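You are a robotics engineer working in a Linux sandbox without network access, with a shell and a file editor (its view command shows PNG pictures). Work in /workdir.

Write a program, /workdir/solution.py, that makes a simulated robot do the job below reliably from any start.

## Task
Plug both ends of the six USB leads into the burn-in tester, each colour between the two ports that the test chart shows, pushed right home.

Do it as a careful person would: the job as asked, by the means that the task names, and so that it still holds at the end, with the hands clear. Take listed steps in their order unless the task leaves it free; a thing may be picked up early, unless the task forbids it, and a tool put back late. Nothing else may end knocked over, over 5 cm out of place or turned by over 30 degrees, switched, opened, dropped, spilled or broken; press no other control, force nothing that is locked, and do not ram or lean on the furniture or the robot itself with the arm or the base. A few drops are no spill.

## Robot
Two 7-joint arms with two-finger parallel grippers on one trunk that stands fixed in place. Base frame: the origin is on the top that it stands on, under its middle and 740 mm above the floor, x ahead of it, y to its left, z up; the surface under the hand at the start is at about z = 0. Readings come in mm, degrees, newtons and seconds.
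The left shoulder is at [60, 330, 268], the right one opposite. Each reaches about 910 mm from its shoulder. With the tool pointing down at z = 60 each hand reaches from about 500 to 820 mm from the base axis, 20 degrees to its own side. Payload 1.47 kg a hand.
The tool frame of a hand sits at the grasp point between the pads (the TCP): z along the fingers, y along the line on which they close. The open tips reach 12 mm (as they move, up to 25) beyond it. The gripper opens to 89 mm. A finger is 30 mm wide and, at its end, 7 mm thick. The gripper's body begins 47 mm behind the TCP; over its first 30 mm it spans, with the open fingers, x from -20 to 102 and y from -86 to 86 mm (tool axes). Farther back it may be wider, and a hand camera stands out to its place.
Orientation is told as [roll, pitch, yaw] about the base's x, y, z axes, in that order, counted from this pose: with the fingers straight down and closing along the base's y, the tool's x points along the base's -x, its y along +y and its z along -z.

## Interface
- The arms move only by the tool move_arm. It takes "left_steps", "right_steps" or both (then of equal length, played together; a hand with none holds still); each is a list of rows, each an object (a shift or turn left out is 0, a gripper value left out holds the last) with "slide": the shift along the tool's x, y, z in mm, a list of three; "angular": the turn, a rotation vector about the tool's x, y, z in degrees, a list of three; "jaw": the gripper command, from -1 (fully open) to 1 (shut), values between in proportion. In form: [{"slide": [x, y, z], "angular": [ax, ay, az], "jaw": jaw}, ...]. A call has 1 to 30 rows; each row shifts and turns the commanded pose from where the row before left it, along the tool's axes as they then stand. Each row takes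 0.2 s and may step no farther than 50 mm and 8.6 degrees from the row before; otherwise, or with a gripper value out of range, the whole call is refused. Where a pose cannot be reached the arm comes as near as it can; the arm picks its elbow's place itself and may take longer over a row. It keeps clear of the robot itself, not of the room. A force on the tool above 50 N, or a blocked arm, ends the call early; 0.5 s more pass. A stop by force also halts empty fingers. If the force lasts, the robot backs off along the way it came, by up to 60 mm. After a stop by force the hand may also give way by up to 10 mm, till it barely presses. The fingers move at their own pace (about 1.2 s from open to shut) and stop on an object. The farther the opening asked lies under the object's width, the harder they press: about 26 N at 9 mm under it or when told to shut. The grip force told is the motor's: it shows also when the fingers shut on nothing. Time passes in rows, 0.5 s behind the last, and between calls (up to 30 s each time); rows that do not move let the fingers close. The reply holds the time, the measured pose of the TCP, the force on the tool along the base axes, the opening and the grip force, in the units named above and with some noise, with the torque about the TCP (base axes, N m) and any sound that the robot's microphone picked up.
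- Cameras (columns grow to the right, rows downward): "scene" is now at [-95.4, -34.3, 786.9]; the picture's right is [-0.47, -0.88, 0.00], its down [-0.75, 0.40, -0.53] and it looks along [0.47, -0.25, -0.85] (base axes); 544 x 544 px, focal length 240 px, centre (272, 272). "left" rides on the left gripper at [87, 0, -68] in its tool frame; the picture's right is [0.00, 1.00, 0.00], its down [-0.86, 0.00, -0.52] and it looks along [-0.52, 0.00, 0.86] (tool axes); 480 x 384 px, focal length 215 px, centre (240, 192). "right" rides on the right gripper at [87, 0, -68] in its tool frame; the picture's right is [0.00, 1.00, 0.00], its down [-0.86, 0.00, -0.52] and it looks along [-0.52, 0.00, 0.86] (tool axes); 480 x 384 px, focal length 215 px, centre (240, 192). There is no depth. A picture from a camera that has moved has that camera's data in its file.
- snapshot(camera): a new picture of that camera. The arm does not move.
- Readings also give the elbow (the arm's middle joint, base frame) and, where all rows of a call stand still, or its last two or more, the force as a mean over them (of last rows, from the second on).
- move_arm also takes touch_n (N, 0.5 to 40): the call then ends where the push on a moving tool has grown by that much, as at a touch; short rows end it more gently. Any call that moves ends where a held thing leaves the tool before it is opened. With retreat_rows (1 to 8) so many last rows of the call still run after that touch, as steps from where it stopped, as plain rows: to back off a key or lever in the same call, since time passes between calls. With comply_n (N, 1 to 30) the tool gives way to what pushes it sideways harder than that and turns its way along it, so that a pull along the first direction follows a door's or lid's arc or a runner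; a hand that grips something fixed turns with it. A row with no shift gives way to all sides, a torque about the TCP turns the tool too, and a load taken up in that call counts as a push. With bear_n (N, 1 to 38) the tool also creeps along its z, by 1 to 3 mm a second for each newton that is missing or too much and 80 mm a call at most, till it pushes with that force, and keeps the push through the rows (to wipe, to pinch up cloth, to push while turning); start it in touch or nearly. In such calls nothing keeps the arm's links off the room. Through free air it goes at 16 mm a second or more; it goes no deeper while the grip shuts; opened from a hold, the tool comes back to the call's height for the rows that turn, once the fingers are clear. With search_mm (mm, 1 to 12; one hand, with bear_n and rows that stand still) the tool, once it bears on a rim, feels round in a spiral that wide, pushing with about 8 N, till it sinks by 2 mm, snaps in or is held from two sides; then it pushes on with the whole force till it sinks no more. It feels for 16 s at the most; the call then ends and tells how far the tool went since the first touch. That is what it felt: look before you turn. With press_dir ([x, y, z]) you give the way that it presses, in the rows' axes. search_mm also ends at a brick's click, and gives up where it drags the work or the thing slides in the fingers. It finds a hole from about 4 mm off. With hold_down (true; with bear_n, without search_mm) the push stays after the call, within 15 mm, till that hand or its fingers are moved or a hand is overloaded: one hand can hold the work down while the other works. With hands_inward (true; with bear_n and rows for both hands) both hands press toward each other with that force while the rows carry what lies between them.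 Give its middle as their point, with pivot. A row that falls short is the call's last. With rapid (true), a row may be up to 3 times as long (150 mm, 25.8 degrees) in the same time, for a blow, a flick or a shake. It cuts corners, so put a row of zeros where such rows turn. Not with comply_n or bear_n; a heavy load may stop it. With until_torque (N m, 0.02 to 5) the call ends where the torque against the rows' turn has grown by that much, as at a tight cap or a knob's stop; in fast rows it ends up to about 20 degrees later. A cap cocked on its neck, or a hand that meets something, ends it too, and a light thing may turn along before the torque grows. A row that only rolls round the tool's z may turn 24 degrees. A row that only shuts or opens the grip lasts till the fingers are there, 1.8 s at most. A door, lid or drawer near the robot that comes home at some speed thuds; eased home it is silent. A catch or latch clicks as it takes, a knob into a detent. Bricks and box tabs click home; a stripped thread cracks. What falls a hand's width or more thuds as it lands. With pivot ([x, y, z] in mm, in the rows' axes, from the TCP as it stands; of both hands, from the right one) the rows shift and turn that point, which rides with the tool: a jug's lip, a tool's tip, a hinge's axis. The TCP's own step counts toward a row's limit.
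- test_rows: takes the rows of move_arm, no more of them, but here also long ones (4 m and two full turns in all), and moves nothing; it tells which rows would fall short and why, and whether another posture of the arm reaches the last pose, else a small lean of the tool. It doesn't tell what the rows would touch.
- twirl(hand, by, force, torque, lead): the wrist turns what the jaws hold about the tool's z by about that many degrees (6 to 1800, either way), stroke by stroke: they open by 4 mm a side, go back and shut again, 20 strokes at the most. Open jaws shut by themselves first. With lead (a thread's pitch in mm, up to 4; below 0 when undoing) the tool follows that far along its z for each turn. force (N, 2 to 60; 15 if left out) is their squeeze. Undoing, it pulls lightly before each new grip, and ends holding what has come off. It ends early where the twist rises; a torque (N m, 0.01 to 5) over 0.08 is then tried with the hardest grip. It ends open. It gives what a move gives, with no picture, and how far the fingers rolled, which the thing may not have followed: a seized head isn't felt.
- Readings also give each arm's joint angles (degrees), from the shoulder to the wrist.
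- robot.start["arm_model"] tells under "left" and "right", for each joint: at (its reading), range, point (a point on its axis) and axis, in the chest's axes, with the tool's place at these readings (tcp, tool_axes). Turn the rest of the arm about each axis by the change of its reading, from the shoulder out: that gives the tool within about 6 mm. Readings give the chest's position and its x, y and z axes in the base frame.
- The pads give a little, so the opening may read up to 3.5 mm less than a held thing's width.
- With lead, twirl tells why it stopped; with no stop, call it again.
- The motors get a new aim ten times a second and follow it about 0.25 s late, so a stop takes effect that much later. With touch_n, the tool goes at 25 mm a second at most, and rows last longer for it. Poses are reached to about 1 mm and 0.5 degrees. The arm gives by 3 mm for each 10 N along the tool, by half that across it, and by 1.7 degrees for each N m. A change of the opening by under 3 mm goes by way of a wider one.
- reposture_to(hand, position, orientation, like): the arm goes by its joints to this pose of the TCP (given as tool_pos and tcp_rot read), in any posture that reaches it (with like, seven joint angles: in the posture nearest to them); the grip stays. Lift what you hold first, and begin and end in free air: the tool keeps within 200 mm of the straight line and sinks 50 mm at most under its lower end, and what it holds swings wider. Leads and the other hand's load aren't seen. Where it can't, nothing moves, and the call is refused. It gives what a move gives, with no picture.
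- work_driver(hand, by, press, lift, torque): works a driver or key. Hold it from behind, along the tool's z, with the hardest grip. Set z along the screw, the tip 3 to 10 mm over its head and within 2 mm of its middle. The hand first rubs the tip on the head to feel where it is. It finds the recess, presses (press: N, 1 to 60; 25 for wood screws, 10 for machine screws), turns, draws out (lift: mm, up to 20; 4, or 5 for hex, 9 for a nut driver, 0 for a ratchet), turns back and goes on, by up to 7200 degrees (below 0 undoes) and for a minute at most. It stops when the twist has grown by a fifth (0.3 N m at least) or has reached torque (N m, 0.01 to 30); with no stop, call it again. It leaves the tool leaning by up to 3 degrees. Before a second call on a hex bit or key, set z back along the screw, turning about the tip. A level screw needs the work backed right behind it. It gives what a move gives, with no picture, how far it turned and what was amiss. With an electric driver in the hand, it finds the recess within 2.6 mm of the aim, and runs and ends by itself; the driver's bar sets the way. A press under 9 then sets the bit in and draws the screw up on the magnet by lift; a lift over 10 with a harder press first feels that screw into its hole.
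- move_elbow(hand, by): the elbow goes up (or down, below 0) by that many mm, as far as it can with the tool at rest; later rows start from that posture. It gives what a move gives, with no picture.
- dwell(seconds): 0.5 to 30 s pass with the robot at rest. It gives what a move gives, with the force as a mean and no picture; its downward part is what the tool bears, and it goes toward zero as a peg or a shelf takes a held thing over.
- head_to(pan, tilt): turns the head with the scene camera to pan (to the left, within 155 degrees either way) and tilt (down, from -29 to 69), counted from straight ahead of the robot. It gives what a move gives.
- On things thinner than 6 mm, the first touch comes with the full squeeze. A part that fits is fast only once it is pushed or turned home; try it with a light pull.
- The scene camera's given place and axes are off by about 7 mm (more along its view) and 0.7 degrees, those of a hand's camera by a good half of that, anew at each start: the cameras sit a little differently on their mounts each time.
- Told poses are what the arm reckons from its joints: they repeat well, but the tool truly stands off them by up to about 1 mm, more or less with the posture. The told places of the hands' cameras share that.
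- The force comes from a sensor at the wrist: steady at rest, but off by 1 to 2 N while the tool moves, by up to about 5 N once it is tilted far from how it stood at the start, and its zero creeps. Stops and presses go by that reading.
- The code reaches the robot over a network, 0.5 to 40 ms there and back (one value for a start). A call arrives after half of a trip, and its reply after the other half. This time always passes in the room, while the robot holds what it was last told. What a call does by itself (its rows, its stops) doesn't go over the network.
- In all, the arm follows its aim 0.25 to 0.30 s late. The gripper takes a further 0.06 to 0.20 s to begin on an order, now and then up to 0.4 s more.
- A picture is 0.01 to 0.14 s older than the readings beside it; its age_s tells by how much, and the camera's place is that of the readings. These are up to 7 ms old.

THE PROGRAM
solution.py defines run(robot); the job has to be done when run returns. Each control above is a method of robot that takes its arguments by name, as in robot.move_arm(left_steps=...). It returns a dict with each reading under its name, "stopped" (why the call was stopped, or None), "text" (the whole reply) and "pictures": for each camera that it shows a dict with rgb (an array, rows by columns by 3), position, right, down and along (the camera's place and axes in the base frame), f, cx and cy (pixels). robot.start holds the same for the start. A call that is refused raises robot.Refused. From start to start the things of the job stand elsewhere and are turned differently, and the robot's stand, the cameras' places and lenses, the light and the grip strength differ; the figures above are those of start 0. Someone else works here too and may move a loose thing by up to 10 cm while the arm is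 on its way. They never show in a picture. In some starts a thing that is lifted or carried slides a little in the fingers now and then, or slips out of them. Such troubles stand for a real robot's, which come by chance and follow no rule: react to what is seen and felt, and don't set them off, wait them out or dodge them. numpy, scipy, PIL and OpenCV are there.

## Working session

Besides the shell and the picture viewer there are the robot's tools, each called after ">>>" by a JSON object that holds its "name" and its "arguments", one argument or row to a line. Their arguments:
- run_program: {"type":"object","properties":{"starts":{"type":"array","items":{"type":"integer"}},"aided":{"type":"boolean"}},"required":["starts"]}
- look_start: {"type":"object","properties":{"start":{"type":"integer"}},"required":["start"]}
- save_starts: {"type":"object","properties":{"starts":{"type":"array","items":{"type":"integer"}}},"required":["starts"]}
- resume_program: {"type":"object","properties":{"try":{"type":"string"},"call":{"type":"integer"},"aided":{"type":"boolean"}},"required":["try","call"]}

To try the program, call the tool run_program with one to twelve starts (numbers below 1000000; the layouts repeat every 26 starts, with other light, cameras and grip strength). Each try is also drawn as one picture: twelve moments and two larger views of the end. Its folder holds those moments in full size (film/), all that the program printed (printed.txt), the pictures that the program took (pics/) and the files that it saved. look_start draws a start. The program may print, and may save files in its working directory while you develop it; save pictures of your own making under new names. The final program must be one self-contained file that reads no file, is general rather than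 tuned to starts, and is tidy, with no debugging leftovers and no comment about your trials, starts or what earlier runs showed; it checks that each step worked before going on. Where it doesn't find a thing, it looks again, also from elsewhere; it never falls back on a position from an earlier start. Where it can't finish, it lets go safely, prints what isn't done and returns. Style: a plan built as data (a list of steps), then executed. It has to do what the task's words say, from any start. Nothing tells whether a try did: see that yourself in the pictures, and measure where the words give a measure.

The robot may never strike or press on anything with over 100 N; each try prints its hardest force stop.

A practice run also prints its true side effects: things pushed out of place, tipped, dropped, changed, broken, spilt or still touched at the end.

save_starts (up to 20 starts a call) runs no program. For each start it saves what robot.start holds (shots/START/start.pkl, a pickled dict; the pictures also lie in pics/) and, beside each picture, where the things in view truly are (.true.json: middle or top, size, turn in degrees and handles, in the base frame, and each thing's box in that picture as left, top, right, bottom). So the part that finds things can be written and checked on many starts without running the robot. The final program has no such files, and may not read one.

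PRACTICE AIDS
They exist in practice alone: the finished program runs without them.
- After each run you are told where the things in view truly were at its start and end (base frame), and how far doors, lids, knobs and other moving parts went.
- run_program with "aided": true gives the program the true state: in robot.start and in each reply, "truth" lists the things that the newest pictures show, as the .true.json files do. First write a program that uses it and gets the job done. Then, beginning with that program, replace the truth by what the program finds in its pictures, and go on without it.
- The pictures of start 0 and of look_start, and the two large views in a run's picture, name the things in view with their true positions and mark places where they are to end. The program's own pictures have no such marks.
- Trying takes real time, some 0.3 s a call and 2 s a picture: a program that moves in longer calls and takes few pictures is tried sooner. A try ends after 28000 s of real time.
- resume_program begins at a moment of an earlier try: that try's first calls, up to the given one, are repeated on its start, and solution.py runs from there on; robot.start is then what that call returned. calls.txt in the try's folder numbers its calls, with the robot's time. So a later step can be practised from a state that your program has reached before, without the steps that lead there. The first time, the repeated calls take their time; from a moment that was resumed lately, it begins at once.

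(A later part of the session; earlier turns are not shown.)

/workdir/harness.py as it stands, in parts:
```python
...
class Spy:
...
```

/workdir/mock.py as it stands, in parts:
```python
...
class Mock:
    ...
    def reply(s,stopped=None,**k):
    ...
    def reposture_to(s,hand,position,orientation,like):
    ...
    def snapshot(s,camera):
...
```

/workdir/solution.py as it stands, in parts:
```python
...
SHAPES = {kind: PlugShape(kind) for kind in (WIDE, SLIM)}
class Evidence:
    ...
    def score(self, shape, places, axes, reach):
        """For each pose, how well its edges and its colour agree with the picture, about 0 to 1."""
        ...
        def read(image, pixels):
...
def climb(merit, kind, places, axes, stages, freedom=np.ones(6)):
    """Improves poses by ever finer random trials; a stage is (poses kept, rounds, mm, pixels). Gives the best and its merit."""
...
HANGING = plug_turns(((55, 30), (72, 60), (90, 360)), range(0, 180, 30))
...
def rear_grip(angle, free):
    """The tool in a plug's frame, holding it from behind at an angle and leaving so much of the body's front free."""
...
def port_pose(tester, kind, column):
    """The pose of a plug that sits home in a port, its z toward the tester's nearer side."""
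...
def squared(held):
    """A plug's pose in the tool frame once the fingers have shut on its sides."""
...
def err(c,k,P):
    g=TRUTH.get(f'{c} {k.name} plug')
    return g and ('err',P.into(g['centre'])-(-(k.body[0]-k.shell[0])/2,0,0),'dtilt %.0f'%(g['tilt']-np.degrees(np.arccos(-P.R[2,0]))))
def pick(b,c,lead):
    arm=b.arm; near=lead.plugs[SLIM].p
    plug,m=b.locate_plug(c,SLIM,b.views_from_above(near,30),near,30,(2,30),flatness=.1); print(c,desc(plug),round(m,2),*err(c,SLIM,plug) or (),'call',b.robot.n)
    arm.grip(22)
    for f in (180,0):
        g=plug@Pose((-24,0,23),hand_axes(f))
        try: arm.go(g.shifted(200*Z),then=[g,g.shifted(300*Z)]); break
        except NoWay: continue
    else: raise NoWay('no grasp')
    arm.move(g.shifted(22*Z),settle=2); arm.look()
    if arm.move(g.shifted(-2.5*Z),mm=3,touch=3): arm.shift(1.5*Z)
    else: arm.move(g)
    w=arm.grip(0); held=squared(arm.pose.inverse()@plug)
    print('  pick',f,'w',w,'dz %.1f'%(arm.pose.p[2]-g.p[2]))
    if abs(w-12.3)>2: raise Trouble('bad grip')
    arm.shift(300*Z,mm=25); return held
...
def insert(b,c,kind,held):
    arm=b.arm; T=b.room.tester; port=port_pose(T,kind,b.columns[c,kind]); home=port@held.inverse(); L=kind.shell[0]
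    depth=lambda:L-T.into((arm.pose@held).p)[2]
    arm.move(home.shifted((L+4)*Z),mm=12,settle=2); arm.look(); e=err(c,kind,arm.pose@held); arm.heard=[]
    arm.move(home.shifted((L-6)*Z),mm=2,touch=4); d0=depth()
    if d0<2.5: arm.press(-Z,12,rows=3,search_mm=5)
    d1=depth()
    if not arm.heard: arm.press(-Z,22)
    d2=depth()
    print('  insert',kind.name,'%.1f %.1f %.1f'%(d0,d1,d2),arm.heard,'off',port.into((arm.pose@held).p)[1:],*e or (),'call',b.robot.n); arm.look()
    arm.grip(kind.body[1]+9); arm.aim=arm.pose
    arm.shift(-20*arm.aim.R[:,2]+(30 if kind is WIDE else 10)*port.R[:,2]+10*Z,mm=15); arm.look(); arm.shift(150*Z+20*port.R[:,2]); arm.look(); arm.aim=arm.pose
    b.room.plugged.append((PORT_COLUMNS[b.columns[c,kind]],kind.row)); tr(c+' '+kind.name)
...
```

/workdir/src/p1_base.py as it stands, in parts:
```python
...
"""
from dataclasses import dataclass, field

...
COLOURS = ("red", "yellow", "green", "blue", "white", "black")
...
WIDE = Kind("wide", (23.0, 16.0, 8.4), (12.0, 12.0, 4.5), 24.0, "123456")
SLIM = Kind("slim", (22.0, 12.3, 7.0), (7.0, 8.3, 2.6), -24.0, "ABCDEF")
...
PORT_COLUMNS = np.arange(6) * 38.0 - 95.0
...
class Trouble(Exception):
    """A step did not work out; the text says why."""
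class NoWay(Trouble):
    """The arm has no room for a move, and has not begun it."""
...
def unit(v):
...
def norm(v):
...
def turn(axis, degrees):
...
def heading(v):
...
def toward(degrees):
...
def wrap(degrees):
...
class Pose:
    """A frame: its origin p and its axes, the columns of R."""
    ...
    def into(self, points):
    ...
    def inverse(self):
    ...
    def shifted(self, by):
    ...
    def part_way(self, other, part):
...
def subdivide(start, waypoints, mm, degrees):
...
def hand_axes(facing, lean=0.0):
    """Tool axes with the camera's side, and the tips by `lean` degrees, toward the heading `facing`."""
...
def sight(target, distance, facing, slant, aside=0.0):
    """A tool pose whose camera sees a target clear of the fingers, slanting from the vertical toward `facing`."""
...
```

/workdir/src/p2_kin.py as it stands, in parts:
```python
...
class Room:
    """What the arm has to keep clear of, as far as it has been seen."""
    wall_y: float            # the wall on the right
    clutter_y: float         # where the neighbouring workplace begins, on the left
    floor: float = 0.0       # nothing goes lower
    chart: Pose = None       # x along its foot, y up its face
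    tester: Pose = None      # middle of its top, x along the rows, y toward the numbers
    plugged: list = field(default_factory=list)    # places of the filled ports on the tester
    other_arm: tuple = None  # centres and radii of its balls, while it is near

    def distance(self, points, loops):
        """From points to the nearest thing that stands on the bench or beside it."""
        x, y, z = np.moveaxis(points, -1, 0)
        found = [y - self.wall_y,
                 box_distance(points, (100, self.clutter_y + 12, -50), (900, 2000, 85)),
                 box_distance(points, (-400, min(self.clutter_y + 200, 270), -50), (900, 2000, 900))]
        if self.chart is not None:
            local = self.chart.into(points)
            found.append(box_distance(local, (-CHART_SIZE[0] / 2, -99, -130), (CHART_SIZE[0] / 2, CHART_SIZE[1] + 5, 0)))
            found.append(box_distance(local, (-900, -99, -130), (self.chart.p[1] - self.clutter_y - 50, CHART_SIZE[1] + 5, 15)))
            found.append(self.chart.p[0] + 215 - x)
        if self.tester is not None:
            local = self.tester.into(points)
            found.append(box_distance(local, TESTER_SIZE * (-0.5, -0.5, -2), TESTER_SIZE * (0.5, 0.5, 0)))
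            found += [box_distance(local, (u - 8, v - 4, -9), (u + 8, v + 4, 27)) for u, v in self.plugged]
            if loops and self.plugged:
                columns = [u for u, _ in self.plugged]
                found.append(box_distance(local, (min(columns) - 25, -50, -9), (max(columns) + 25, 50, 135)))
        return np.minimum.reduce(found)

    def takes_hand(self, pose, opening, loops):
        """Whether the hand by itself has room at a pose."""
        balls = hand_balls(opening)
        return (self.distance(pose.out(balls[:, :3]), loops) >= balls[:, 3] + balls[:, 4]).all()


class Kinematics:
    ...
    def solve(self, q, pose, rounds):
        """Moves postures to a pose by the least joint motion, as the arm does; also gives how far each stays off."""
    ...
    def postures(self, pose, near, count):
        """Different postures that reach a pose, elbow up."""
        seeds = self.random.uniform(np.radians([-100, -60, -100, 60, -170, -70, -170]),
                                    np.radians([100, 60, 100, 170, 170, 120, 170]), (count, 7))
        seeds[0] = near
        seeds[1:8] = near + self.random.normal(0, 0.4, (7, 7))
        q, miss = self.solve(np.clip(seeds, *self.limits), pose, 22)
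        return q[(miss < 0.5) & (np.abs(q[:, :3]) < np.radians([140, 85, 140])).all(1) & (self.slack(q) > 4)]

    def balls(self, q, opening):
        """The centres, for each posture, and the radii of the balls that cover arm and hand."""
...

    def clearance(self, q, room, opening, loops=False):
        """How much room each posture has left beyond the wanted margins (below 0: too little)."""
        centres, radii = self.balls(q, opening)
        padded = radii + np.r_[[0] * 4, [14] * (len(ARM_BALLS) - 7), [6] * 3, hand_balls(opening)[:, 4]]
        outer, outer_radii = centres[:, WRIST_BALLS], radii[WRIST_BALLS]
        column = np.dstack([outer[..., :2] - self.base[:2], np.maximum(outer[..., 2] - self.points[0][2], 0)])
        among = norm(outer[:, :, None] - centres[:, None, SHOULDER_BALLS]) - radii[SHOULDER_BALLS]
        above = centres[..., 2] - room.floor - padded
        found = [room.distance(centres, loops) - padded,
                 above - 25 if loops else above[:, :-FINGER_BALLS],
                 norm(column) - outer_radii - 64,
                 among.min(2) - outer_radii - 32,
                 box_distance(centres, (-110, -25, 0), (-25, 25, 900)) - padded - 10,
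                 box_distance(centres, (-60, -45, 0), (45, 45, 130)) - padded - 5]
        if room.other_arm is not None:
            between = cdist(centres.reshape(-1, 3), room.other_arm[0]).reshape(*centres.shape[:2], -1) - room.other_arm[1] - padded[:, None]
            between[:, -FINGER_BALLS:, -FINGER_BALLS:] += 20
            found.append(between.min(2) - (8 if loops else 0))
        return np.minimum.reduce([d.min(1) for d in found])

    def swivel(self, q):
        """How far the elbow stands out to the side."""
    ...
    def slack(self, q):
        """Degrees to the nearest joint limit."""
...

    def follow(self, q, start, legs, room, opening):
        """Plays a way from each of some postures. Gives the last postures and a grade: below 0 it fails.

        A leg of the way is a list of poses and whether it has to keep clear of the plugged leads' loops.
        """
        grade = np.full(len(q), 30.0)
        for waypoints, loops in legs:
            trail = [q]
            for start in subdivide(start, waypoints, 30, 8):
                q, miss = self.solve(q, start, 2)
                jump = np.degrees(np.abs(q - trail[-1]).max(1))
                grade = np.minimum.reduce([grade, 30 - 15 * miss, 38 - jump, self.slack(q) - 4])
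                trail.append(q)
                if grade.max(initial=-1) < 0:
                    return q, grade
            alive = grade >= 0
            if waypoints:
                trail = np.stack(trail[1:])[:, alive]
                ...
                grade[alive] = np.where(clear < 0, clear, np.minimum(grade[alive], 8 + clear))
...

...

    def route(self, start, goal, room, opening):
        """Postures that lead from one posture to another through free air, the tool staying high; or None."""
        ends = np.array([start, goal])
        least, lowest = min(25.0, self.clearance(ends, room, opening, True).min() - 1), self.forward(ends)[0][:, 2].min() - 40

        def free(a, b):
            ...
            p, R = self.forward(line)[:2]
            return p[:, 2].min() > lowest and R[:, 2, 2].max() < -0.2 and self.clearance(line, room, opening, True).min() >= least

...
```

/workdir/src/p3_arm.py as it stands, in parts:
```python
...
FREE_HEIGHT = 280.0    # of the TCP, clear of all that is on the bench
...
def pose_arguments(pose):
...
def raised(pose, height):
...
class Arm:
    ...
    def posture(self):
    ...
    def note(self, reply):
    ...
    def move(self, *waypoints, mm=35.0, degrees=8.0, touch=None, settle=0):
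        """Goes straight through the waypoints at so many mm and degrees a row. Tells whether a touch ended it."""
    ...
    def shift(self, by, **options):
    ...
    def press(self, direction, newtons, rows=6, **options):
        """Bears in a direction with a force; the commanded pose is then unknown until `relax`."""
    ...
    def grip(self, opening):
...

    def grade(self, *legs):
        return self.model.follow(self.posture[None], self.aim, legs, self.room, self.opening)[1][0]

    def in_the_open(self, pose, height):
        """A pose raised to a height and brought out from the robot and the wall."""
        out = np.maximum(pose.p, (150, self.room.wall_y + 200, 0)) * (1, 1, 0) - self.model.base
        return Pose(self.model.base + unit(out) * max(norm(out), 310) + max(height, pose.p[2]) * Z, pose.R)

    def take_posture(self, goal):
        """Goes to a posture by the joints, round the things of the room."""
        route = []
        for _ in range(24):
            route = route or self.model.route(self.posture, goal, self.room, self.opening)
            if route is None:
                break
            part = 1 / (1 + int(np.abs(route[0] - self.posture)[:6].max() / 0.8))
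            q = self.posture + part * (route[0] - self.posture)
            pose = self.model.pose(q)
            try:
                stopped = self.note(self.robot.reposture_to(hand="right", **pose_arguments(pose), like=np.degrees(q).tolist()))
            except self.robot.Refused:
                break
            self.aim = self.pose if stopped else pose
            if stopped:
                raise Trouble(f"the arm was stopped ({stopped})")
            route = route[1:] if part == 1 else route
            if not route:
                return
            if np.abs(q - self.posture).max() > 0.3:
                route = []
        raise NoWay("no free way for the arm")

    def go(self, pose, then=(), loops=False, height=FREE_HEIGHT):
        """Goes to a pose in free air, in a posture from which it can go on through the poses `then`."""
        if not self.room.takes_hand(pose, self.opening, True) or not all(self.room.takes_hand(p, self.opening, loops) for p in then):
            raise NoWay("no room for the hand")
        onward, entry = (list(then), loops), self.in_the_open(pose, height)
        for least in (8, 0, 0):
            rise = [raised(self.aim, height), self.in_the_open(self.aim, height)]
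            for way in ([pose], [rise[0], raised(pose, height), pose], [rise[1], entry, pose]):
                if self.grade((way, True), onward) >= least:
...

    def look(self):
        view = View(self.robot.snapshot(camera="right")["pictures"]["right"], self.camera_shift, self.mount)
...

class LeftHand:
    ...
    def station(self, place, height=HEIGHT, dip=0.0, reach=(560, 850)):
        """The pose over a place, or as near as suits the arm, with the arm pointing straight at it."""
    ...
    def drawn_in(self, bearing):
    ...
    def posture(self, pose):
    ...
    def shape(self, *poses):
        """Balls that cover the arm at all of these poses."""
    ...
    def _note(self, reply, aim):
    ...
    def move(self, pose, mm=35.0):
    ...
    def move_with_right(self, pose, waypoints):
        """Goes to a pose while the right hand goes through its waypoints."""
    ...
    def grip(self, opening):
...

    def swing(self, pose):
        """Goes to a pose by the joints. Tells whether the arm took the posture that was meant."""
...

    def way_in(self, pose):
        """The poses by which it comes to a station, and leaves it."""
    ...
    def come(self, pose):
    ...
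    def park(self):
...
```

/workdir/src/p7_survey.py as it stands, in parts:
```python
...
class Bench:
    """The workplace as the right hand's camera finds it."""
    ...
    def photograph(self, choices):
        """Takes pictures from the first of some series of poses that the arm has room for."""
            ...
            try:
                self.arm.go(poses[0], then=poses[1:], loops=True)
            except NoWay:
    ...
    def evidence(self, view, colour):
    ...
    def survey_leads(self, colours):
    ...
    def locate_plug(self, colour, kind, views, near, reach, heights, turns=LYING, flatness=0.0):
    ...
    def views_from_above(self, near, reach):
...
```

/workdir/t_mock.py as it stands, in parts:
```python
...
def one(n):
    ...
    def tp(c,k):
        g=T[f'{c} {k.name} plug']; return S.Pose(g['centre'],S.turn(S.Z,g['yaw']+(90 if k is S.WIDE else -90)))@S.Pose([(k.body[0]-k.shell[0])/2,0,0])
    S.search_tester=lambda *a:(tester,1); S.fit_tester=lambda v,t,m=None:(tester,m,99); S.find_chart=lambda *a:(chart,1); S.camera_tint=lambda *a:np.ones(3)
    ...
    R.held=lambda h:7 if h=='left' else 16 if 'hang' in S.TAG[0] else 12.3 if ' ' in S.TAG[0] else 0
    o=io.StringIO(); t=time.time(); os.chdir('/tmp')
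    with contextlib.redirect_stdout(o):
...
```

>>> {"name": "run_program", "arguments": {
  "starts": [1,7],
  "aided": true
}}

```text
start 1: the program crashed; ended at 112 s after 80 calls; force stops 0; side effects: lt white c is still touched; picture: runs/018_start1/film.png
truly, at the start (base frame, mm): red usb lead middle [319.0, -153.0, 2.0]; red wide plug middle [460.0, -132.0, 4.0], turned -81.0 degrees; red slim plug middle [182.0, -174.0, 4.0], turned -81.0 degrees; yellow usb lead middle [454.0, -509.0, 2.0]; yellow wide plug middle [594.0, -532.0, 4.0], turned -100.0 degrees; yellow slim plug middle [315.0, -492.0, 4.0], turned -94.0 degrees; green usb lead middle [286.0, -76.0, 2.0]; green wide plug middle [424.0, -41.0, 4.0], turned -76.0 degrees; green slim plug middle [151.0, -109.0, 4.0], turned -76.0 degrees; blue usb lead middle [445.0, -587.0, 2.0]; blue wide plug middle [587.0, -574.0, 4.0], turned -84.0 degrees; blue slim plug middle [306.0, -601.0, 4.0], turned -84.0 degrees; white usb lead middle [396.0, -109.0, 2.0]; white wide plug middle [539.0, -106.0, 4.0], turned -89.0 degrees; white slim plug middle [257.0, -112.0, 4.0], turned -89.0 degrees; black usb lead middle [376.0, -458.0, 2.0]
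truly, at the end (base frame, mm): red usb lead middle [319.0, -153.0, 2.0]; red wide plug middle [460.0, -132.0, 4.0], turned -81.0 degrees; red slim plug middle [182.0, -174.0, 4.0], turned -81.0 degrees; yellow usb lead middle [454.0, -509.0, 2.0]; yellow wide plug middle [594.0, -532.0, 4.0], turned -100.0 degrees; yellow slim plug middle [315.0, -492.0, 4.0], turned -94.0 degrees; green usb lead middle [286.0, -76.0, 2.0]; green wide plug middle [424.0, -41.0, 4.0], turned -76.0 degrees; green slim plug middle [151.0, -109.0, 4.0], turned -76.0 degrees; blue usb lead middle [445.0, -587.0, 2.0]; blue wide plug middle [587.0, -574.0, 4.0], turned -84.0 degrees; blue slim plug middle [306.0, -601.0, 4.0], turned -84.0 degrees; white usb lead middle [427.0, -324.0, 335.0]; white wide plug middle [430.0, -322.0, 192.0], turned -58.0 degrees; black usb lead middle [376.0, -458.0, 2.0]; black wide plug middle [513.0, -419.0, 4.0], turned -74.0 degrees
  REPOSTURE off [-21.  -8.   4. 146.   3. -48. -91.] [  63.   50. -113.  141.  -32.  -62.  -20.]
  REPOSTURE off [-16. -50.   3. 161.   4. -21. -91.] [  13.  -47.   -2.  155.   57.  -32. -144.]
SURVEY 46
white [ 249.7 -112.     2.3] head -179 dip 1 roll 0 zhead 170 0.62 err [0.1 0.2 1.5] dtilt 1 call 52
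  pick 180 w 12.5 dz 0.8
  give err [ 1.3 -0.1  1.1] dtilt 1
  left 7.2 [ 0.3  0.5 -0.3] call 73
  hang [ -85.6  -41.2 -229.7] head -22 dip 41 roll -24 zhead 115 0.21 err [ 25.3 -35.5  30.4] dtilt -47 call 80
Traceback (most recent call last):
  File "solution.py", line 1363, in run
    TAG[0]=c+' hang'; held=take_hanging(b,c)
                           ~~~~~~~~~~~~^^^^^
  File "solution.py", line 1314, in take_hanging
    else: raise Trouble('no hang grasp')
          ^^^^^^^^^^^^^^^^^^^^^^^^^^^^^^
<run_path>.Trouble: no hang grasp

start 7: the program crashed; ended at 124 s after 85 calls; force stops 0; side effects: lt white c is still touched; picture: runs/018_start7/film.png
truly, at the start (base frame, mm): red usb lead middle [326.0, -18.0, 2.0]; red wide plug middle [467.0, -5.0, 4.0], turned -88.0 degrees; red slim plug middle [186.0, -27.0, 4.0], turned -88.0 degrees; yellow usb lead middle [337.0, -379.0, 4.0]; yellow wide plug middle [476.0, -407.0, 4.0], turned -100.0 degrees; yellow slim plug middle [200.0, -364.0, 4.0], turned -90.0 degrees; green usb lead middle [256.0, 25.0, 2.0]; green wide plug middle [392.0, 65.0, 4.0], turned -73.0 degrees; green slim plug middle [122.0, -16.0, 4.0], turned -73.0 degrees; blue usb lead middle [449.0, -468.0, 2.0]; blue wide plug middle [591.0, -463.0, 4.0], turned -88.0 degrees; blue slim plug middle [310.0, -472.0, 4.0], turned -88.0 degrees; white usb lead middle [369.0, -24.0, 3.0]; white wide plug middle [506.0, -57.0, 4.0], turned -97.0 degrees; white slim plug middle [237.0, 19.0, 6.0], turned -109.0 degrees; black usb lead middle [391.0, -381.0, 2.0]
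truly, at the end (base frame, mm): red usb lead middle [325.0, -16.0, 2.0]; red wide plug middle [467.0, -5.0, 4.0], turned -88.0 degrees; red slim plug middle [186.0, -27.0, 4.0], turned -88.0 degrees; yellow usb lead middle [337.0, -379.0, 4.0]; yellow wide plug middle [476.0, -407.0, 4.0], turned -100.0 degrees; yellow slim plug middle [200.0, -364.0, 4.0], turned -90.0 degrees; green usb lead middle [256.0, 25.0, 2.0]; green wide plug middle [392.0, 65.0, 4.0], turned -73.0 degrees; green slim plug middle [122.0, -16.0, 4.0], turned -73.0 degrees; blue usb lead middle [449.0, -468.0, 2.0]; blue wide plug middle [591.0, -463.0, 4.0], turned -88.0 degrees; blue slim plug middle [310.0, -472.0, 4.0], turned -88.0 degrees; white usb lead middle [434.0, -241.0, 336.0]; white wide plug middle [439.0, -238.0, 194.0], turned -60.0 degrees; black usb lead middle [391.0, -381.0, 2.0]; black wide plug middle [529.0, -346.0, 4.0], turned -79.0 degrees
  REPOSTURE off [-21.  -8.   4. 146.   3. -48. -91.] [  63.   50. -113.  141.  -31.  -62.  -21.]
  REPOSTURE off [-16. -50.   3. 161.   4. -21. -91.] [  13.  -47.   -2.  155.   57.  -32. -145.]
SURVEY 53
white [229.5  21.4   4.3] head 162 dip 0 roll 0 zhead 96 0.68 err [-0.4 -0.1  1.7] dtilt 4 call 59
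  pick 180 w 13.3 dz 2.0
  give err [ 0.1 -0.8  1.1] dtilt 4
  left 7.0 [ 0.2 -0.2 -0.6] call 78
  hang [ -98.6   -0.3 -235.1] head 6 dip 59 roll 11 zhead -148 0.23 err [ 30.4  10.9 -17.7] dtilt -29 call 85
Traceback (most recent call last):
  File "solution.py", line 1363, in run
    TAG[0]=c+' hang'; held=take_hanging(b,c)
                           ~~~~~~~~~~~~^^^^^
  File "solution.py", line 1314, in take_hanging
    else: raise Trouble('no hang grasp')
          ^^^^^^^^^^^^^^^^^^^^^^^^^^^^^^
<run_path>.Trouble: no hang grasp
```

```bash
cd /workdir && python show.py 018_start1 3 1.2 -6:
```

```text
(no output)
```

View /workdir/tmp/a.png

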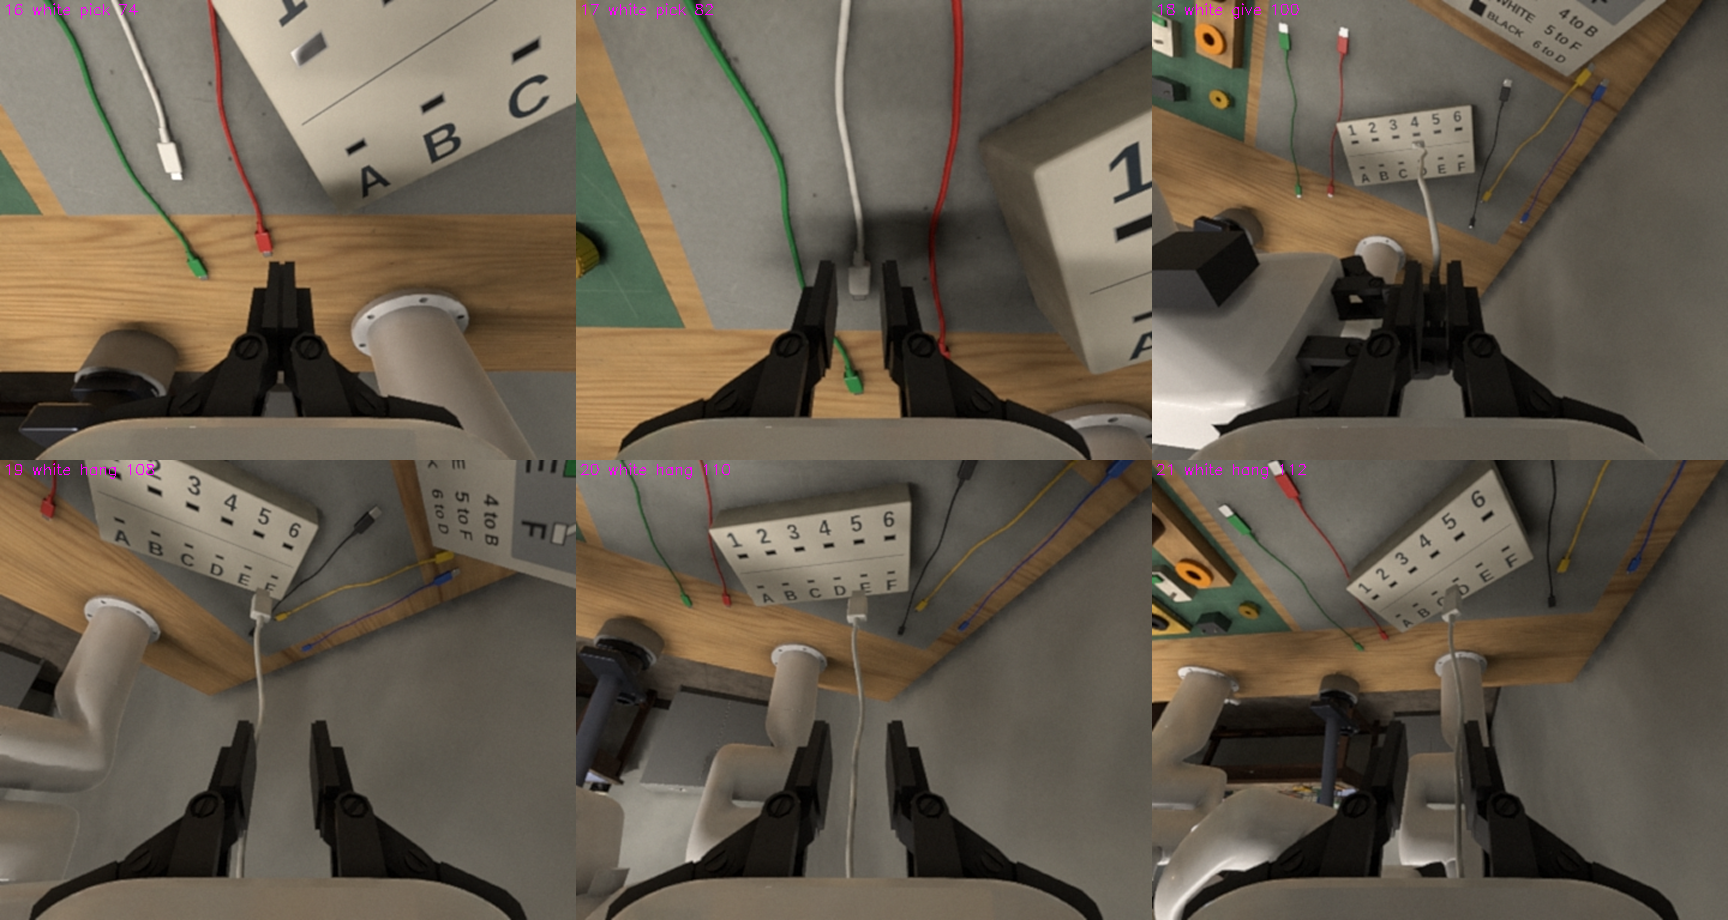

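```bash
cd /workdir
python - <<'E'
s=open('src/p2_kin.py').read()
s=s.replace('''    other_arm: tuple = None  # centres and radii of its balls, while it is near

    def distance(self, points, loops):''','''    other_arm: tuple = None  # centres and radii of its balls, while it is near
    shy: bool = False        # in passing, the hand also keeps clear of the leads

    def distance(self, points):''').replace("if loops and self.plugged","if self.shy and self.plugged")
s=s.replace("def takes_hand(self, pose, opening, loops):","def takes_hand(self, pose, opening):").replace("pose.out(balls[:, :3]), loops)","pose.out(balls[:, :3]))")
s=s.replace("def clearance(self, q, room, opening, loops=False):","def clearance(self, q, room, opening):").replace("room.distance(centres, loops)","room.distance(centres)").replace("if loops else","if room.shy else")
s=s.replace('''        return q[(miss < 0.5) & (np.abs(q[:, :3]) < np.radians([140, 85, 140])).all(1) & (self.slack(q) > 4)]''','''        q = q[(miss < 0.5) & (np.abs(q[:, :3]) < np.radians([115, 85, 115])).all(1) & (self.slack(q) > 4)]
        return q[np.unique(np.round(q / 0.12), axis=0, return_index=True)[1]]''')
a=s.index('    def follow'); b=s.index('    def route')
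s=s[:a]+'''    def follow(self, q, start, legs, opening):
        """Plays a way from each of some postures. Gives the last postures and a grade: below 0 it fails.

        A leg of the way is a list of poses and the room as it will be by then.
        """
        q, grade = q.copy(), np.full(len(q), 30.0)
        for waypoints, room in legs:
            alive = np.flatnonzero(grade >= 0)
            if not len(alive):
                break
            trail, marks = [q[alive]], [grade[alive]]
            for start in subdivide(start, waypoints, 30, 8):
                reached, miss = self.solve(trail[-1], start, 2)
                marks += [30 - 15 * miss, 38 - np.degrees(np.abs(reached - trail[-1]).max(1)), self.slack(reached) - 4]
                trail.append(reached)
            clear = self.clearance(np.concatenate(trail[1:]), room, opening).reshape(-1, len(alive)).min(0)
            q[alive], grade[alive] = trail[-1], np.minimum.reduce([*marks, np.minimum(3 * clear, 8 + clear)])
        return q, grade

'''+s[b:]
s=s.replace("self.clearance(ends, room, opening, True)","self.clearance(ends, room, opening)").replace("self.clearance(line, room, opening, True)","self.clearance(line, room, opening)")
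open('src/p2_kin.py','w').write(s)

s=open('src/p3_arm.py').read()
a=s.index('    def grade'); b=s.index('    def look')
s=s[:a]+'''    def grade(self, *legs):
        return self.model.follow(self.posture[None], self.aim, legs, self.opening)[1][0]

    def ways_out(self, pose, height):
        """Ways from a pose up into the open, well away from the robot and the wall."""
        base, high = self.model.base, raised(pose, height)
        out = np.maximum(pose.p, (150, self.room.wall_y + 200, 0)) * (1, 1, 0) - base
        for reach in ((310, 480), (380, 400)):
            end = Pose(base + unit(out) * np.clip(norm(out), *reach) + high.p[2] * Z, pose.R)
            yield from ([high, end], [pose.part_way(high, 0.5), end], [end])

    def take_posture(self, goal):
        """Goes to a posture by the joints, round the things of the room."""
        route = []
        for _ in range(30):
            route = route or self.model.route(self.posture, goal, replace(self.room, shy=True), self.opening)
            if route is None:
                break
            part = 1 / (1 + int(np.abs(route[0] - self.posture)[:6].max() / 0.8))
            q = self.posture + part * (route[0] - self.posture)
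            pose = self.model.pose(q)
            try:
                stopped = self.note(self.robot.reposture_to(hand="right", **pose_arguments(pose), like=np.degrees(q).tolist()))
            except self.robot.Refused:
                break
            self.aim = self.pose if stopped else pose
            if stopped:
                raise Trouble(f"the arm was stopped ({stopped})")
            route = route[1:] if part == 1 else route
            if not route:
                return
            if np.abs(q - self.posture).max() > 0.3:
                route = []
        raise NoWay("no free way for the arm")

    def plan_entry(self, pose, legs, height):
        """The grade, the posture in the open and the way from there that suit a pose and the legs after it best."""
        model, shy, best = self.model, replace(self.room, shy=True), (-np.inf, -1.0, None, None)
        if not all(room.takes_hand(p, self.opening) for poses, room in [([pose], shy), *legs] for p in poses):
            return best[1:]
        q = model.postures(pose, self.posture, 400)
        grade = model.follow(q, pose, [([pose], shy), *legs], self.opening)[1]
        q, grade = q[grade >= 0], grade[grade >= 0]
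        for way in self.ways_out(pose, height) if len(q) else ():
            outside, onward = model.follow(q, pose, [(way, shy)], self.opening)
            whole = np.minimum.reduce([grade, onward, model.clearance(outside, shy, self.opening)])
            merit = np.minimum(whole, 16) - 100 * (whole < 0) - 0.8 * norm(outside - self.posture) - model.swivel(q) / 40
            i = np.argmax(merit)
            if merit[i] > best[0]:
                best = merit[i], whole[i], outside[i], way[::-1] + [pose]
            if best[1] >= min(10, grade.max() - 1):
                break
        return best[1:]

    def go(self, pose, *legs, height=FREE_HEIGHT, least=0):
        """Goes to a pose in free air, in a posture from which it can go on along the legs with at least some grade."""
        shy, plan = replace(self.room, shy=True), None
        ways = [[pose], [raised(self.aim, height), raised(pose, height), pose]]
        if not shy.takes_hand(pose, self.opening):
            raise NoWay("no room for the hand")
        for attempt in range(4):
            grades = [self.grade((way, shy), *legs) for way in ways]
            way = ways[np.argmax(np.minimum(grades, 10))]
            if max(grades) < 10:
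                plan = plan or self.plan_entry(pose, legs, height)
            if max(grades) >= (10 if plan is None else max(least, plan[0] - 4) if attempt == 0 else 0):
                return self.move(*way, mm=48, settle=2)
            if plan[0] < least:
                break
            self.move(*max(self.ways_out(self.aim, height), key=lambda out: min(self.grade((out, self.room)), 10)), mm=48)
            self.take_posture(plan[1])
            ways = [[pose], plan[2]]
        raise NoWay("the arm cannot get there")

'''+s[b:]
a=s.index('    def swing(self, pose)'); b=s.index('    def way_in')
s=s[:a]+'''    def swing(self, pose, stages=1):
        """Goes to a pose by the joints."""
        for q in np.linspace(np.radians(self.arm.reply["left_joint angles"]), self.posture(pose), stages + 1)[1:]:
            tool = self.model.pose(q)
            self._note(self.robot.reposture_to(hand="left", **pose_arguments(tool), like=np.degrees(q).tolist()), tool @ self.GRIP.inverse())

    def get_ready(self):
        self.grip(24)
        self.move(Pose((420, 120, 440), self.aim.R), mm=48)
        self.swing(self.drawn_in(self.PARKED), 4)

'''+s[b:]
open('src/p3_arm.py','w').write(s)
s=open('src/p1_base.py').read()
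s=s.replace("import dataclass, field","import dataclass, field, replace")
open('src/p1_base.py','w').write(s)
s=open('src/p7_survey.py').read()
s=s.replace("self.arm.go(poses[0], then=poses[1:], loops=True)","self.arm.go(poses[0], (poses, replace(self.room, shy=True)))")
open('src/p7_survey.py','w').write(s)
E
cat > exp.py <<'E'
def desc(P): return '%s head %.0f dip %.0f zhead %.0f'%(P.p,heading(P.R[:,0]),-np.degrees(np.arcsin(P.R[2,0]*.99999)),heading(P.R[:,2]))
def err(c,k,P):
    g=TRUTH.get(f'{c} {k.name} plug')
    return g and ('err',P.into(g['centre'])-(-(k.body[0]-k.shell[0])/2,0,0),'dtilt %.0f'%(g['tilt']-np.degrees(np.arccos(-P.R[2,0]*.99999))))
def pick(b,c,lead):
    arm=b.arm; near=lead.plugs[SLIM].p
    plug,m=b.locate_plug(c,SLIM,b.views_from_above(near,30),near,30,(2,30),flatness=.1)
    arm.grip(22)
    for f in (180,0):
        g=plug@Pose((-24,0,23),hand_axes(f))
        try: arm.go(g.shifted(60*Z),([g,g.shifted(200*Z)],b.room)); break
        except NoWay: continue
    else: raise NoWay('no grasp')
    arm.move(g.shifted(22*Z),settle=2); arm.look()
    if arm.move(g.shifted(-2.5*Z),mm=3,touch=3): arm.shift(1.5*Z)
    else: arm.move(g)
    w=arm.grip(0); held=squared(arm.pose.inverse()@plug)
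    print(c,'pick',f,'w',w,'call',b.robot.n)
    if abs(w-12.3)>2: raise Trouble('bad grip')
    arm.shift(200*Z,mm=25); return held
def give(b,c,held):
    arm,left=b.arm,b.left; port=port_pose(b.room.tester,WIDE,b.columns[c,WIDE])
    for st in (left.station(p,420,dip) for dip in (30,10) for p in (port.p,b.room.tester.p)):
        g=st@held.inverse(); pre=g.shifted(40*st.R[:,2])
        try: arm.go(pre,([g,pre,pre.shifted(-90*st.R[:,0]*(1,1,0))],replace(b.room,other_arm=left.shape(*left.way_in(st)))),height=400,least=3); break
        except NoWay: continue
    else: raise Trouble('no give')
    arm.move(g,settle=1); left.come(st); arm.look(); e=err(c,SLIM,arm.pose@held)
    w=left.grip(0); f=arm.force; arm.grip(28); arm.move(pre,pre.shifted(-90*st.R[:,0]*(1,1,0))); b.room.other_arm=left.shape(st); print('  give',*e or (),w,'call',b.robot.n)
def take_hanging(b,c):
    arm,left=b.arm,b.left; port=port_pose(b.room.tester,WIDE,b.columns[c,WIDE]); st=left.station(port.p-35*port.R[:,2],455,30); left.move(st); b.room.other_arm=left.shape(st)
    f=heading(-st.R[:,0]); near=st.p+66*toward(f)-228*Z
    views=b.photograph([sight(near,150,f+a,slant) for a,slant in zip(turns,(-35,-62,-62,-62,-35))] for turns in ((30,30,0,-30,-30),(0,0,-30,-60,-60),(15,15,0,-15,-15)))
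    g=TRUTH.get(c+' wide plug'); 
    if g: print('  hang',Pose(st.p,turn(Z,f)).into(g['centre']),'twist %.0f'%wrap(g['yaw']+90-f),g['tilt']); near=np.array(g['centre'])+6*Z
    ev=[b.evidence(v,c) for v in views] if g else 0
    plug,m=climb(lambda p,a,r:np.mean([e.score(SHAPES[WIDE],p,a,r) for e in ev],0),WIDE,near+HANGING[-6:,:,0]*11.5,HANGING[-6:],((6,12,1.4,1.7),(4,18,.8,1.))) if g else (Pose(near-11*Z,turn(Z,f)@turn(Y,90)),1)
    if plug.R[:,2]@toward(f)<0: plug=plug@Pose(R=turn(X,180))
    print('  fit',desc(Pose(st.p,turn(Z,f)).inverse()@plug),round(m,2),*err(c,WIDE,plug) or (),'call',b.robot.n)
    low=left.station(port.p-70*port.R[:,2],235,10)
    for a in (25,30,20,12):
        G=rear_grip(a,2.5); way=[port.shifted(110*Z+40*port.R[:,2])@G,port.shifted(35*Z+20*port.R[:,2])@G,port@G]
        try: arm.go((plug@G).shifted(35*plug.R[:,2]),([plug@G],b.room),(way+leave(port,way[-1]),replace(b.room,other_arm=left.shape(low))),height=200); break
        except NoWay: continue
    else: raise Trouble('no hang grasp')
    arm.move(plug@G,mm=10,settle=2); arm.look(); w=arm.grip(0); held=squared(arm.pose.inverse()@plug); arm.look()
    print('  took',a,w,*err(c,WIDE,arm.pose@held) or ())
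    if abs(w-16)>2: raise Trouble('bad grip')
    left.move_with_right(low,way[:2]); b.room.other_arm=left.shape(low)
    return held
def leave(port,tool):
    a=tool.shifted(-25*tool.R[:,2]+10*port.R[:,2]+10*Z); return [a,a.shifted(150*Z+10*port.R[:,2])]
def insert(b,c,kind,held):
    arm=b.arm; T=b.room.tester; port=port_pose(T,kind,b.columns[c,kind]); home=port@held.inverse(); L=kind.shell[0]
    depth=lambda:L-T.into((arm.pose@held).p)[2]
    arm.look(); arm.move(home.shifted((L+4)*Z),mm=12,settle=2); f=arm.force; arm.look(); e=err(c,kind,arm.pose@held); arm.heard=[]; b.robot.snapshot(camera='left' if kind is WIDE else 'scene')
    arm.move(home.shifted((L-6)*Z),mm=2,touch=4); d0=depth()
    if d0<2.5: arm.press(-Z,12,rows=3,search_mm=5)
    d1=depth()
    if not arm.heard: arm.press(-Z,22)
    d2=depth()
    print('  insert',kind.name,'%.1f %.1f %.1f'%(d0,d1,d2),arm.heard,'off',port.into((arm.pose@held).p)[1:],*e or (),'F',f,'call',b.robot.n); arm.look()
    arm.grip(kind.body[1]+9); arm.aim=arm.pose
    arm.move(*leave(port,arm.aim),mm=20,settle=1); arm.look(); arm.aim=arm.pose
    b.room.plugged.append((PORT_COLUMNS[b.columns[c,kind]],kind.row)); print('   z',TRUTH.get(f'{c} {kind.name} plug',{}).get('centre'))
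def take_back(b,c,inward):
    arm,left=b.arm,b.left; T=b.room.tester; wide=port_pose(T,WIDE,b.columns[c,WIDE]); port=port_pose(T,SLIM,b.columns[c,SLIM]); arm.grip(22); opts=[]
    for a,dip in ((15,60),(15,45),(5,60),(5,72),(-3,60),(-3,72)):
        st=left.station(wide.p-45*wide.R[:,2],225,dip); G=rear_grip(a,7.5)@Pose(R=turn(Z,180*inward))
        b.room.other_arm=left.shape(st)
        way=[port.shifted(110*Z+15*port.R[:,2])@G,port.shifted(35*Z+10*port.R[:,2])@G,port@G]
        pre=(st@G).shifted(30*st.R[:,2]+30*Z); legs=[([st@G],replace(b.room,other_arm=left.shape(*left.way_in(st)))),(way+leave(port,way[-1]),replace(b.room,other_arm=None))]
        opts.append((arm.plan_entry(pre,legs,350)[0],a,dip,st,G,way,pre,legs))
        if opts[-1][0]>=6: break
    g,a,dip,st,G,way,pre,legs=max(opts,key=lambda o:o[0])
    left.move(st); b.room.other_arm=left.shape(st); arm.go(pre,*legs,height=350); arm.look(); e=err(c,SLIM,st)
    arm.move(st@G,mm=10,settle=2); w=arm.grip(0); f=arm.force; held=squared(arm.pose.inverse()@st)
    print('  back',round(g),a,dip,w,*e or (),np.degrees(arm.posture).round(),'call',b.robot.n)
    left.grip(24); left.park(); arm.move(*way[:2],mm=15,degrees=6)
    return held
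def run(robot):
    robot=Spy(robot); b=Bench(robot)
    for f in (b.left.get_ready,b.find_tester,b.calibrate,b.read_chart):
        TAG[0]=f.__name__; f()
    TAG[0]='over'; leads=b.survey_leads(COLOURS); print('SURVEY',robot.n)
    for c in ('white','yellow','green','red','black','blue'):
        if leads[c].plugs[SLIM].p[0]>leads[c].plugs[WIDE].p[0]: leads[c].plugs={SLIM:leads[c].plugs[WIDE]}
        try: TAG[0]=c+' pick'; held=pick(b,c,leads[c])
        except NoWay as e: print('  NOWAY',c,e); continue
        TAG[0]=c+' give'; give(b,c,held)
        TAG[0]=c+' hang'; held=take_hanging(b,c)
        TAG[0]=c+' wide'; insert(b,c,WIDE,held)
        TAG[0]=c+' back'; held=take_back(b,c,INWARD(b))
        TAG[0]=c+' slim'; insert(b,c,SLIM,held)
    TAG[0]='end'
    for f in (0,50,-50): b.photograph([sight(b.room.tester.p+40*Z,d,f,-45)] for d in (260,320))
INWARD=lambda b:b.room.tester.p[1]>-250
E
sed -i 's/^S.*INWARD.*//; s/    o=io.StringIO()/    S.INWARD=lambda b:int(os.environ.get("IN",1))\n    o=io.StringIO()/' t_mock.py
./build.sh harness.py exp.py; export OMP_NUM_THREADS=1 OPENBLAS_NUM_THREADS=1; time python t_mock.py 2 7 10 1 | grep -v "insert\|  give\|  fit\|   z\|pick 180\|took 25"
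```

```text
START 2 cpu 4 t 233 rep 24 gap 13
SURVEY 50
  back 14 5 60 12.3 [-19.  -6.  35. 116.  -2.  93. -13.] call 120
  NOWAY yellow no grasp
  NOWAY green no grasp
red hang ent call last):
  File "/workdir/t_mock.py", line 17, in one
    try: S.run(R)
         ~~~~~^^^
  File "/workdir/solution.py", line 1367, in run
    TAG[0]=c+' hang'; held=take_hanging(b,c)
                           ~~~~~~~~~~~~^^^^^
  File "/workdir/solution.py", line 1309, in take_hanging
    views=b.photograph([sight(near,150,f+a,slant) for a,slant in zip(turns,(-35,-62,-62,-62,-35))] for turns in ((30,30,0,-30,-30),(0,0,-30,-60,-60),(15,15,0,-15,-15)))
  File "/workdir/solution.py", line 1141, in photograph
    raise NoWay("no room for the camera")
solution.NoWay: no room for the camera


START 7 cpu 5 t 213 rep 17 gap 13
SURVEY 50
  back 9 5 60 12.3 [ -0.  -9.  15. 120.  -3.  93. -12.] call 109
  NOWAY yellow no grasp
green hang ent call last):
  File "/workdir/t_mock.py", line 17, in one
    try: S.run(R)
         ~~~~~^^^
  File "/workdir/solution.py", line 1367, in run
    TAG[0]=c+' hang'; held=take_hanging(b,c)
                           ~~~~~~~~~~~~^^^^^
  File "/workdir/solution.py", line 1309, in take_hanging
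    views=b.photograph([sight(near,150,f+a,slant) for a,slant in zip(turns,(-35,-62,-62,-62,-35))] for turns in ((30,30,0,-30,-30),(0,0,-30,-60,-60),(15,15,0,-15,-15)))
  File "/workdir/solution.py", line 1141, in photograph
    raise NoWay("no room for the camera")
solution.NoWay: no room for the camera


START 10 cpu 8 t 514 rep 52 gap 8
SURVEY 63
  back 7 15 45 12.3 [-20.  -5.  38. 115.  -2.  98. -10.] call 122
  NOWAY yellow no grasp
  NOWAY green no grasp
  back 8 5 60 12.3 [ 18. -13.  11. 124.   4.  94.   3.] call 215
  back 12 5 60 12.3 [-21.  -9.  33. 119.  -2.  93. -16.] call 303
  back 10 5 60 12.3 [  7. -11.  16. 122.   1.  94.  -5.] call 389

START 1 cpu 7 t 423 rep 40 gap 13
SURVEY 42
  back 10 15 60 12.3 [ 53. -30. -43. 129. -22.  90.  -5.] call 112
  back 7 -3 60 12.3 [ 22. -11.  -4. 124.  -3. 100.  -3.] call 188
  back 9 15 60 12.3 [ 18. -27.  -6. 135.  -5.  87.  -9.] call 261
  NOWAY red no grasp
black hang ent call last):
  File "/workdir/t_mock.py", line 17, in one
    try: S.run(R)
         ~~~~~^^^
  File "/workdir/solution.py", line 1367, in run
    TAG[0]=c+' hang'; held=take_hanging(b,c)
                           ~~~~~~~~~~~~^^^^^
  File "/workdir/solution.py", line 1309, in take_hanging
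    views=b.photograph([sight(near,150,f+a,slant) for a,slant in zip(turns,(-35,-62,-62,-62,-35))] for turns in ((30,30,0,-30,-30),(0,0,-30,-60,-60),(15,15,0,-15,-15)))
  File "/workdir/solution.py", line 1141, in photograph
    raise NoWay("no room for the camera")
solution.NoWay: no room for the camera


real	0m12.114s
user	0m23.095s
sys	0m0.302s
```

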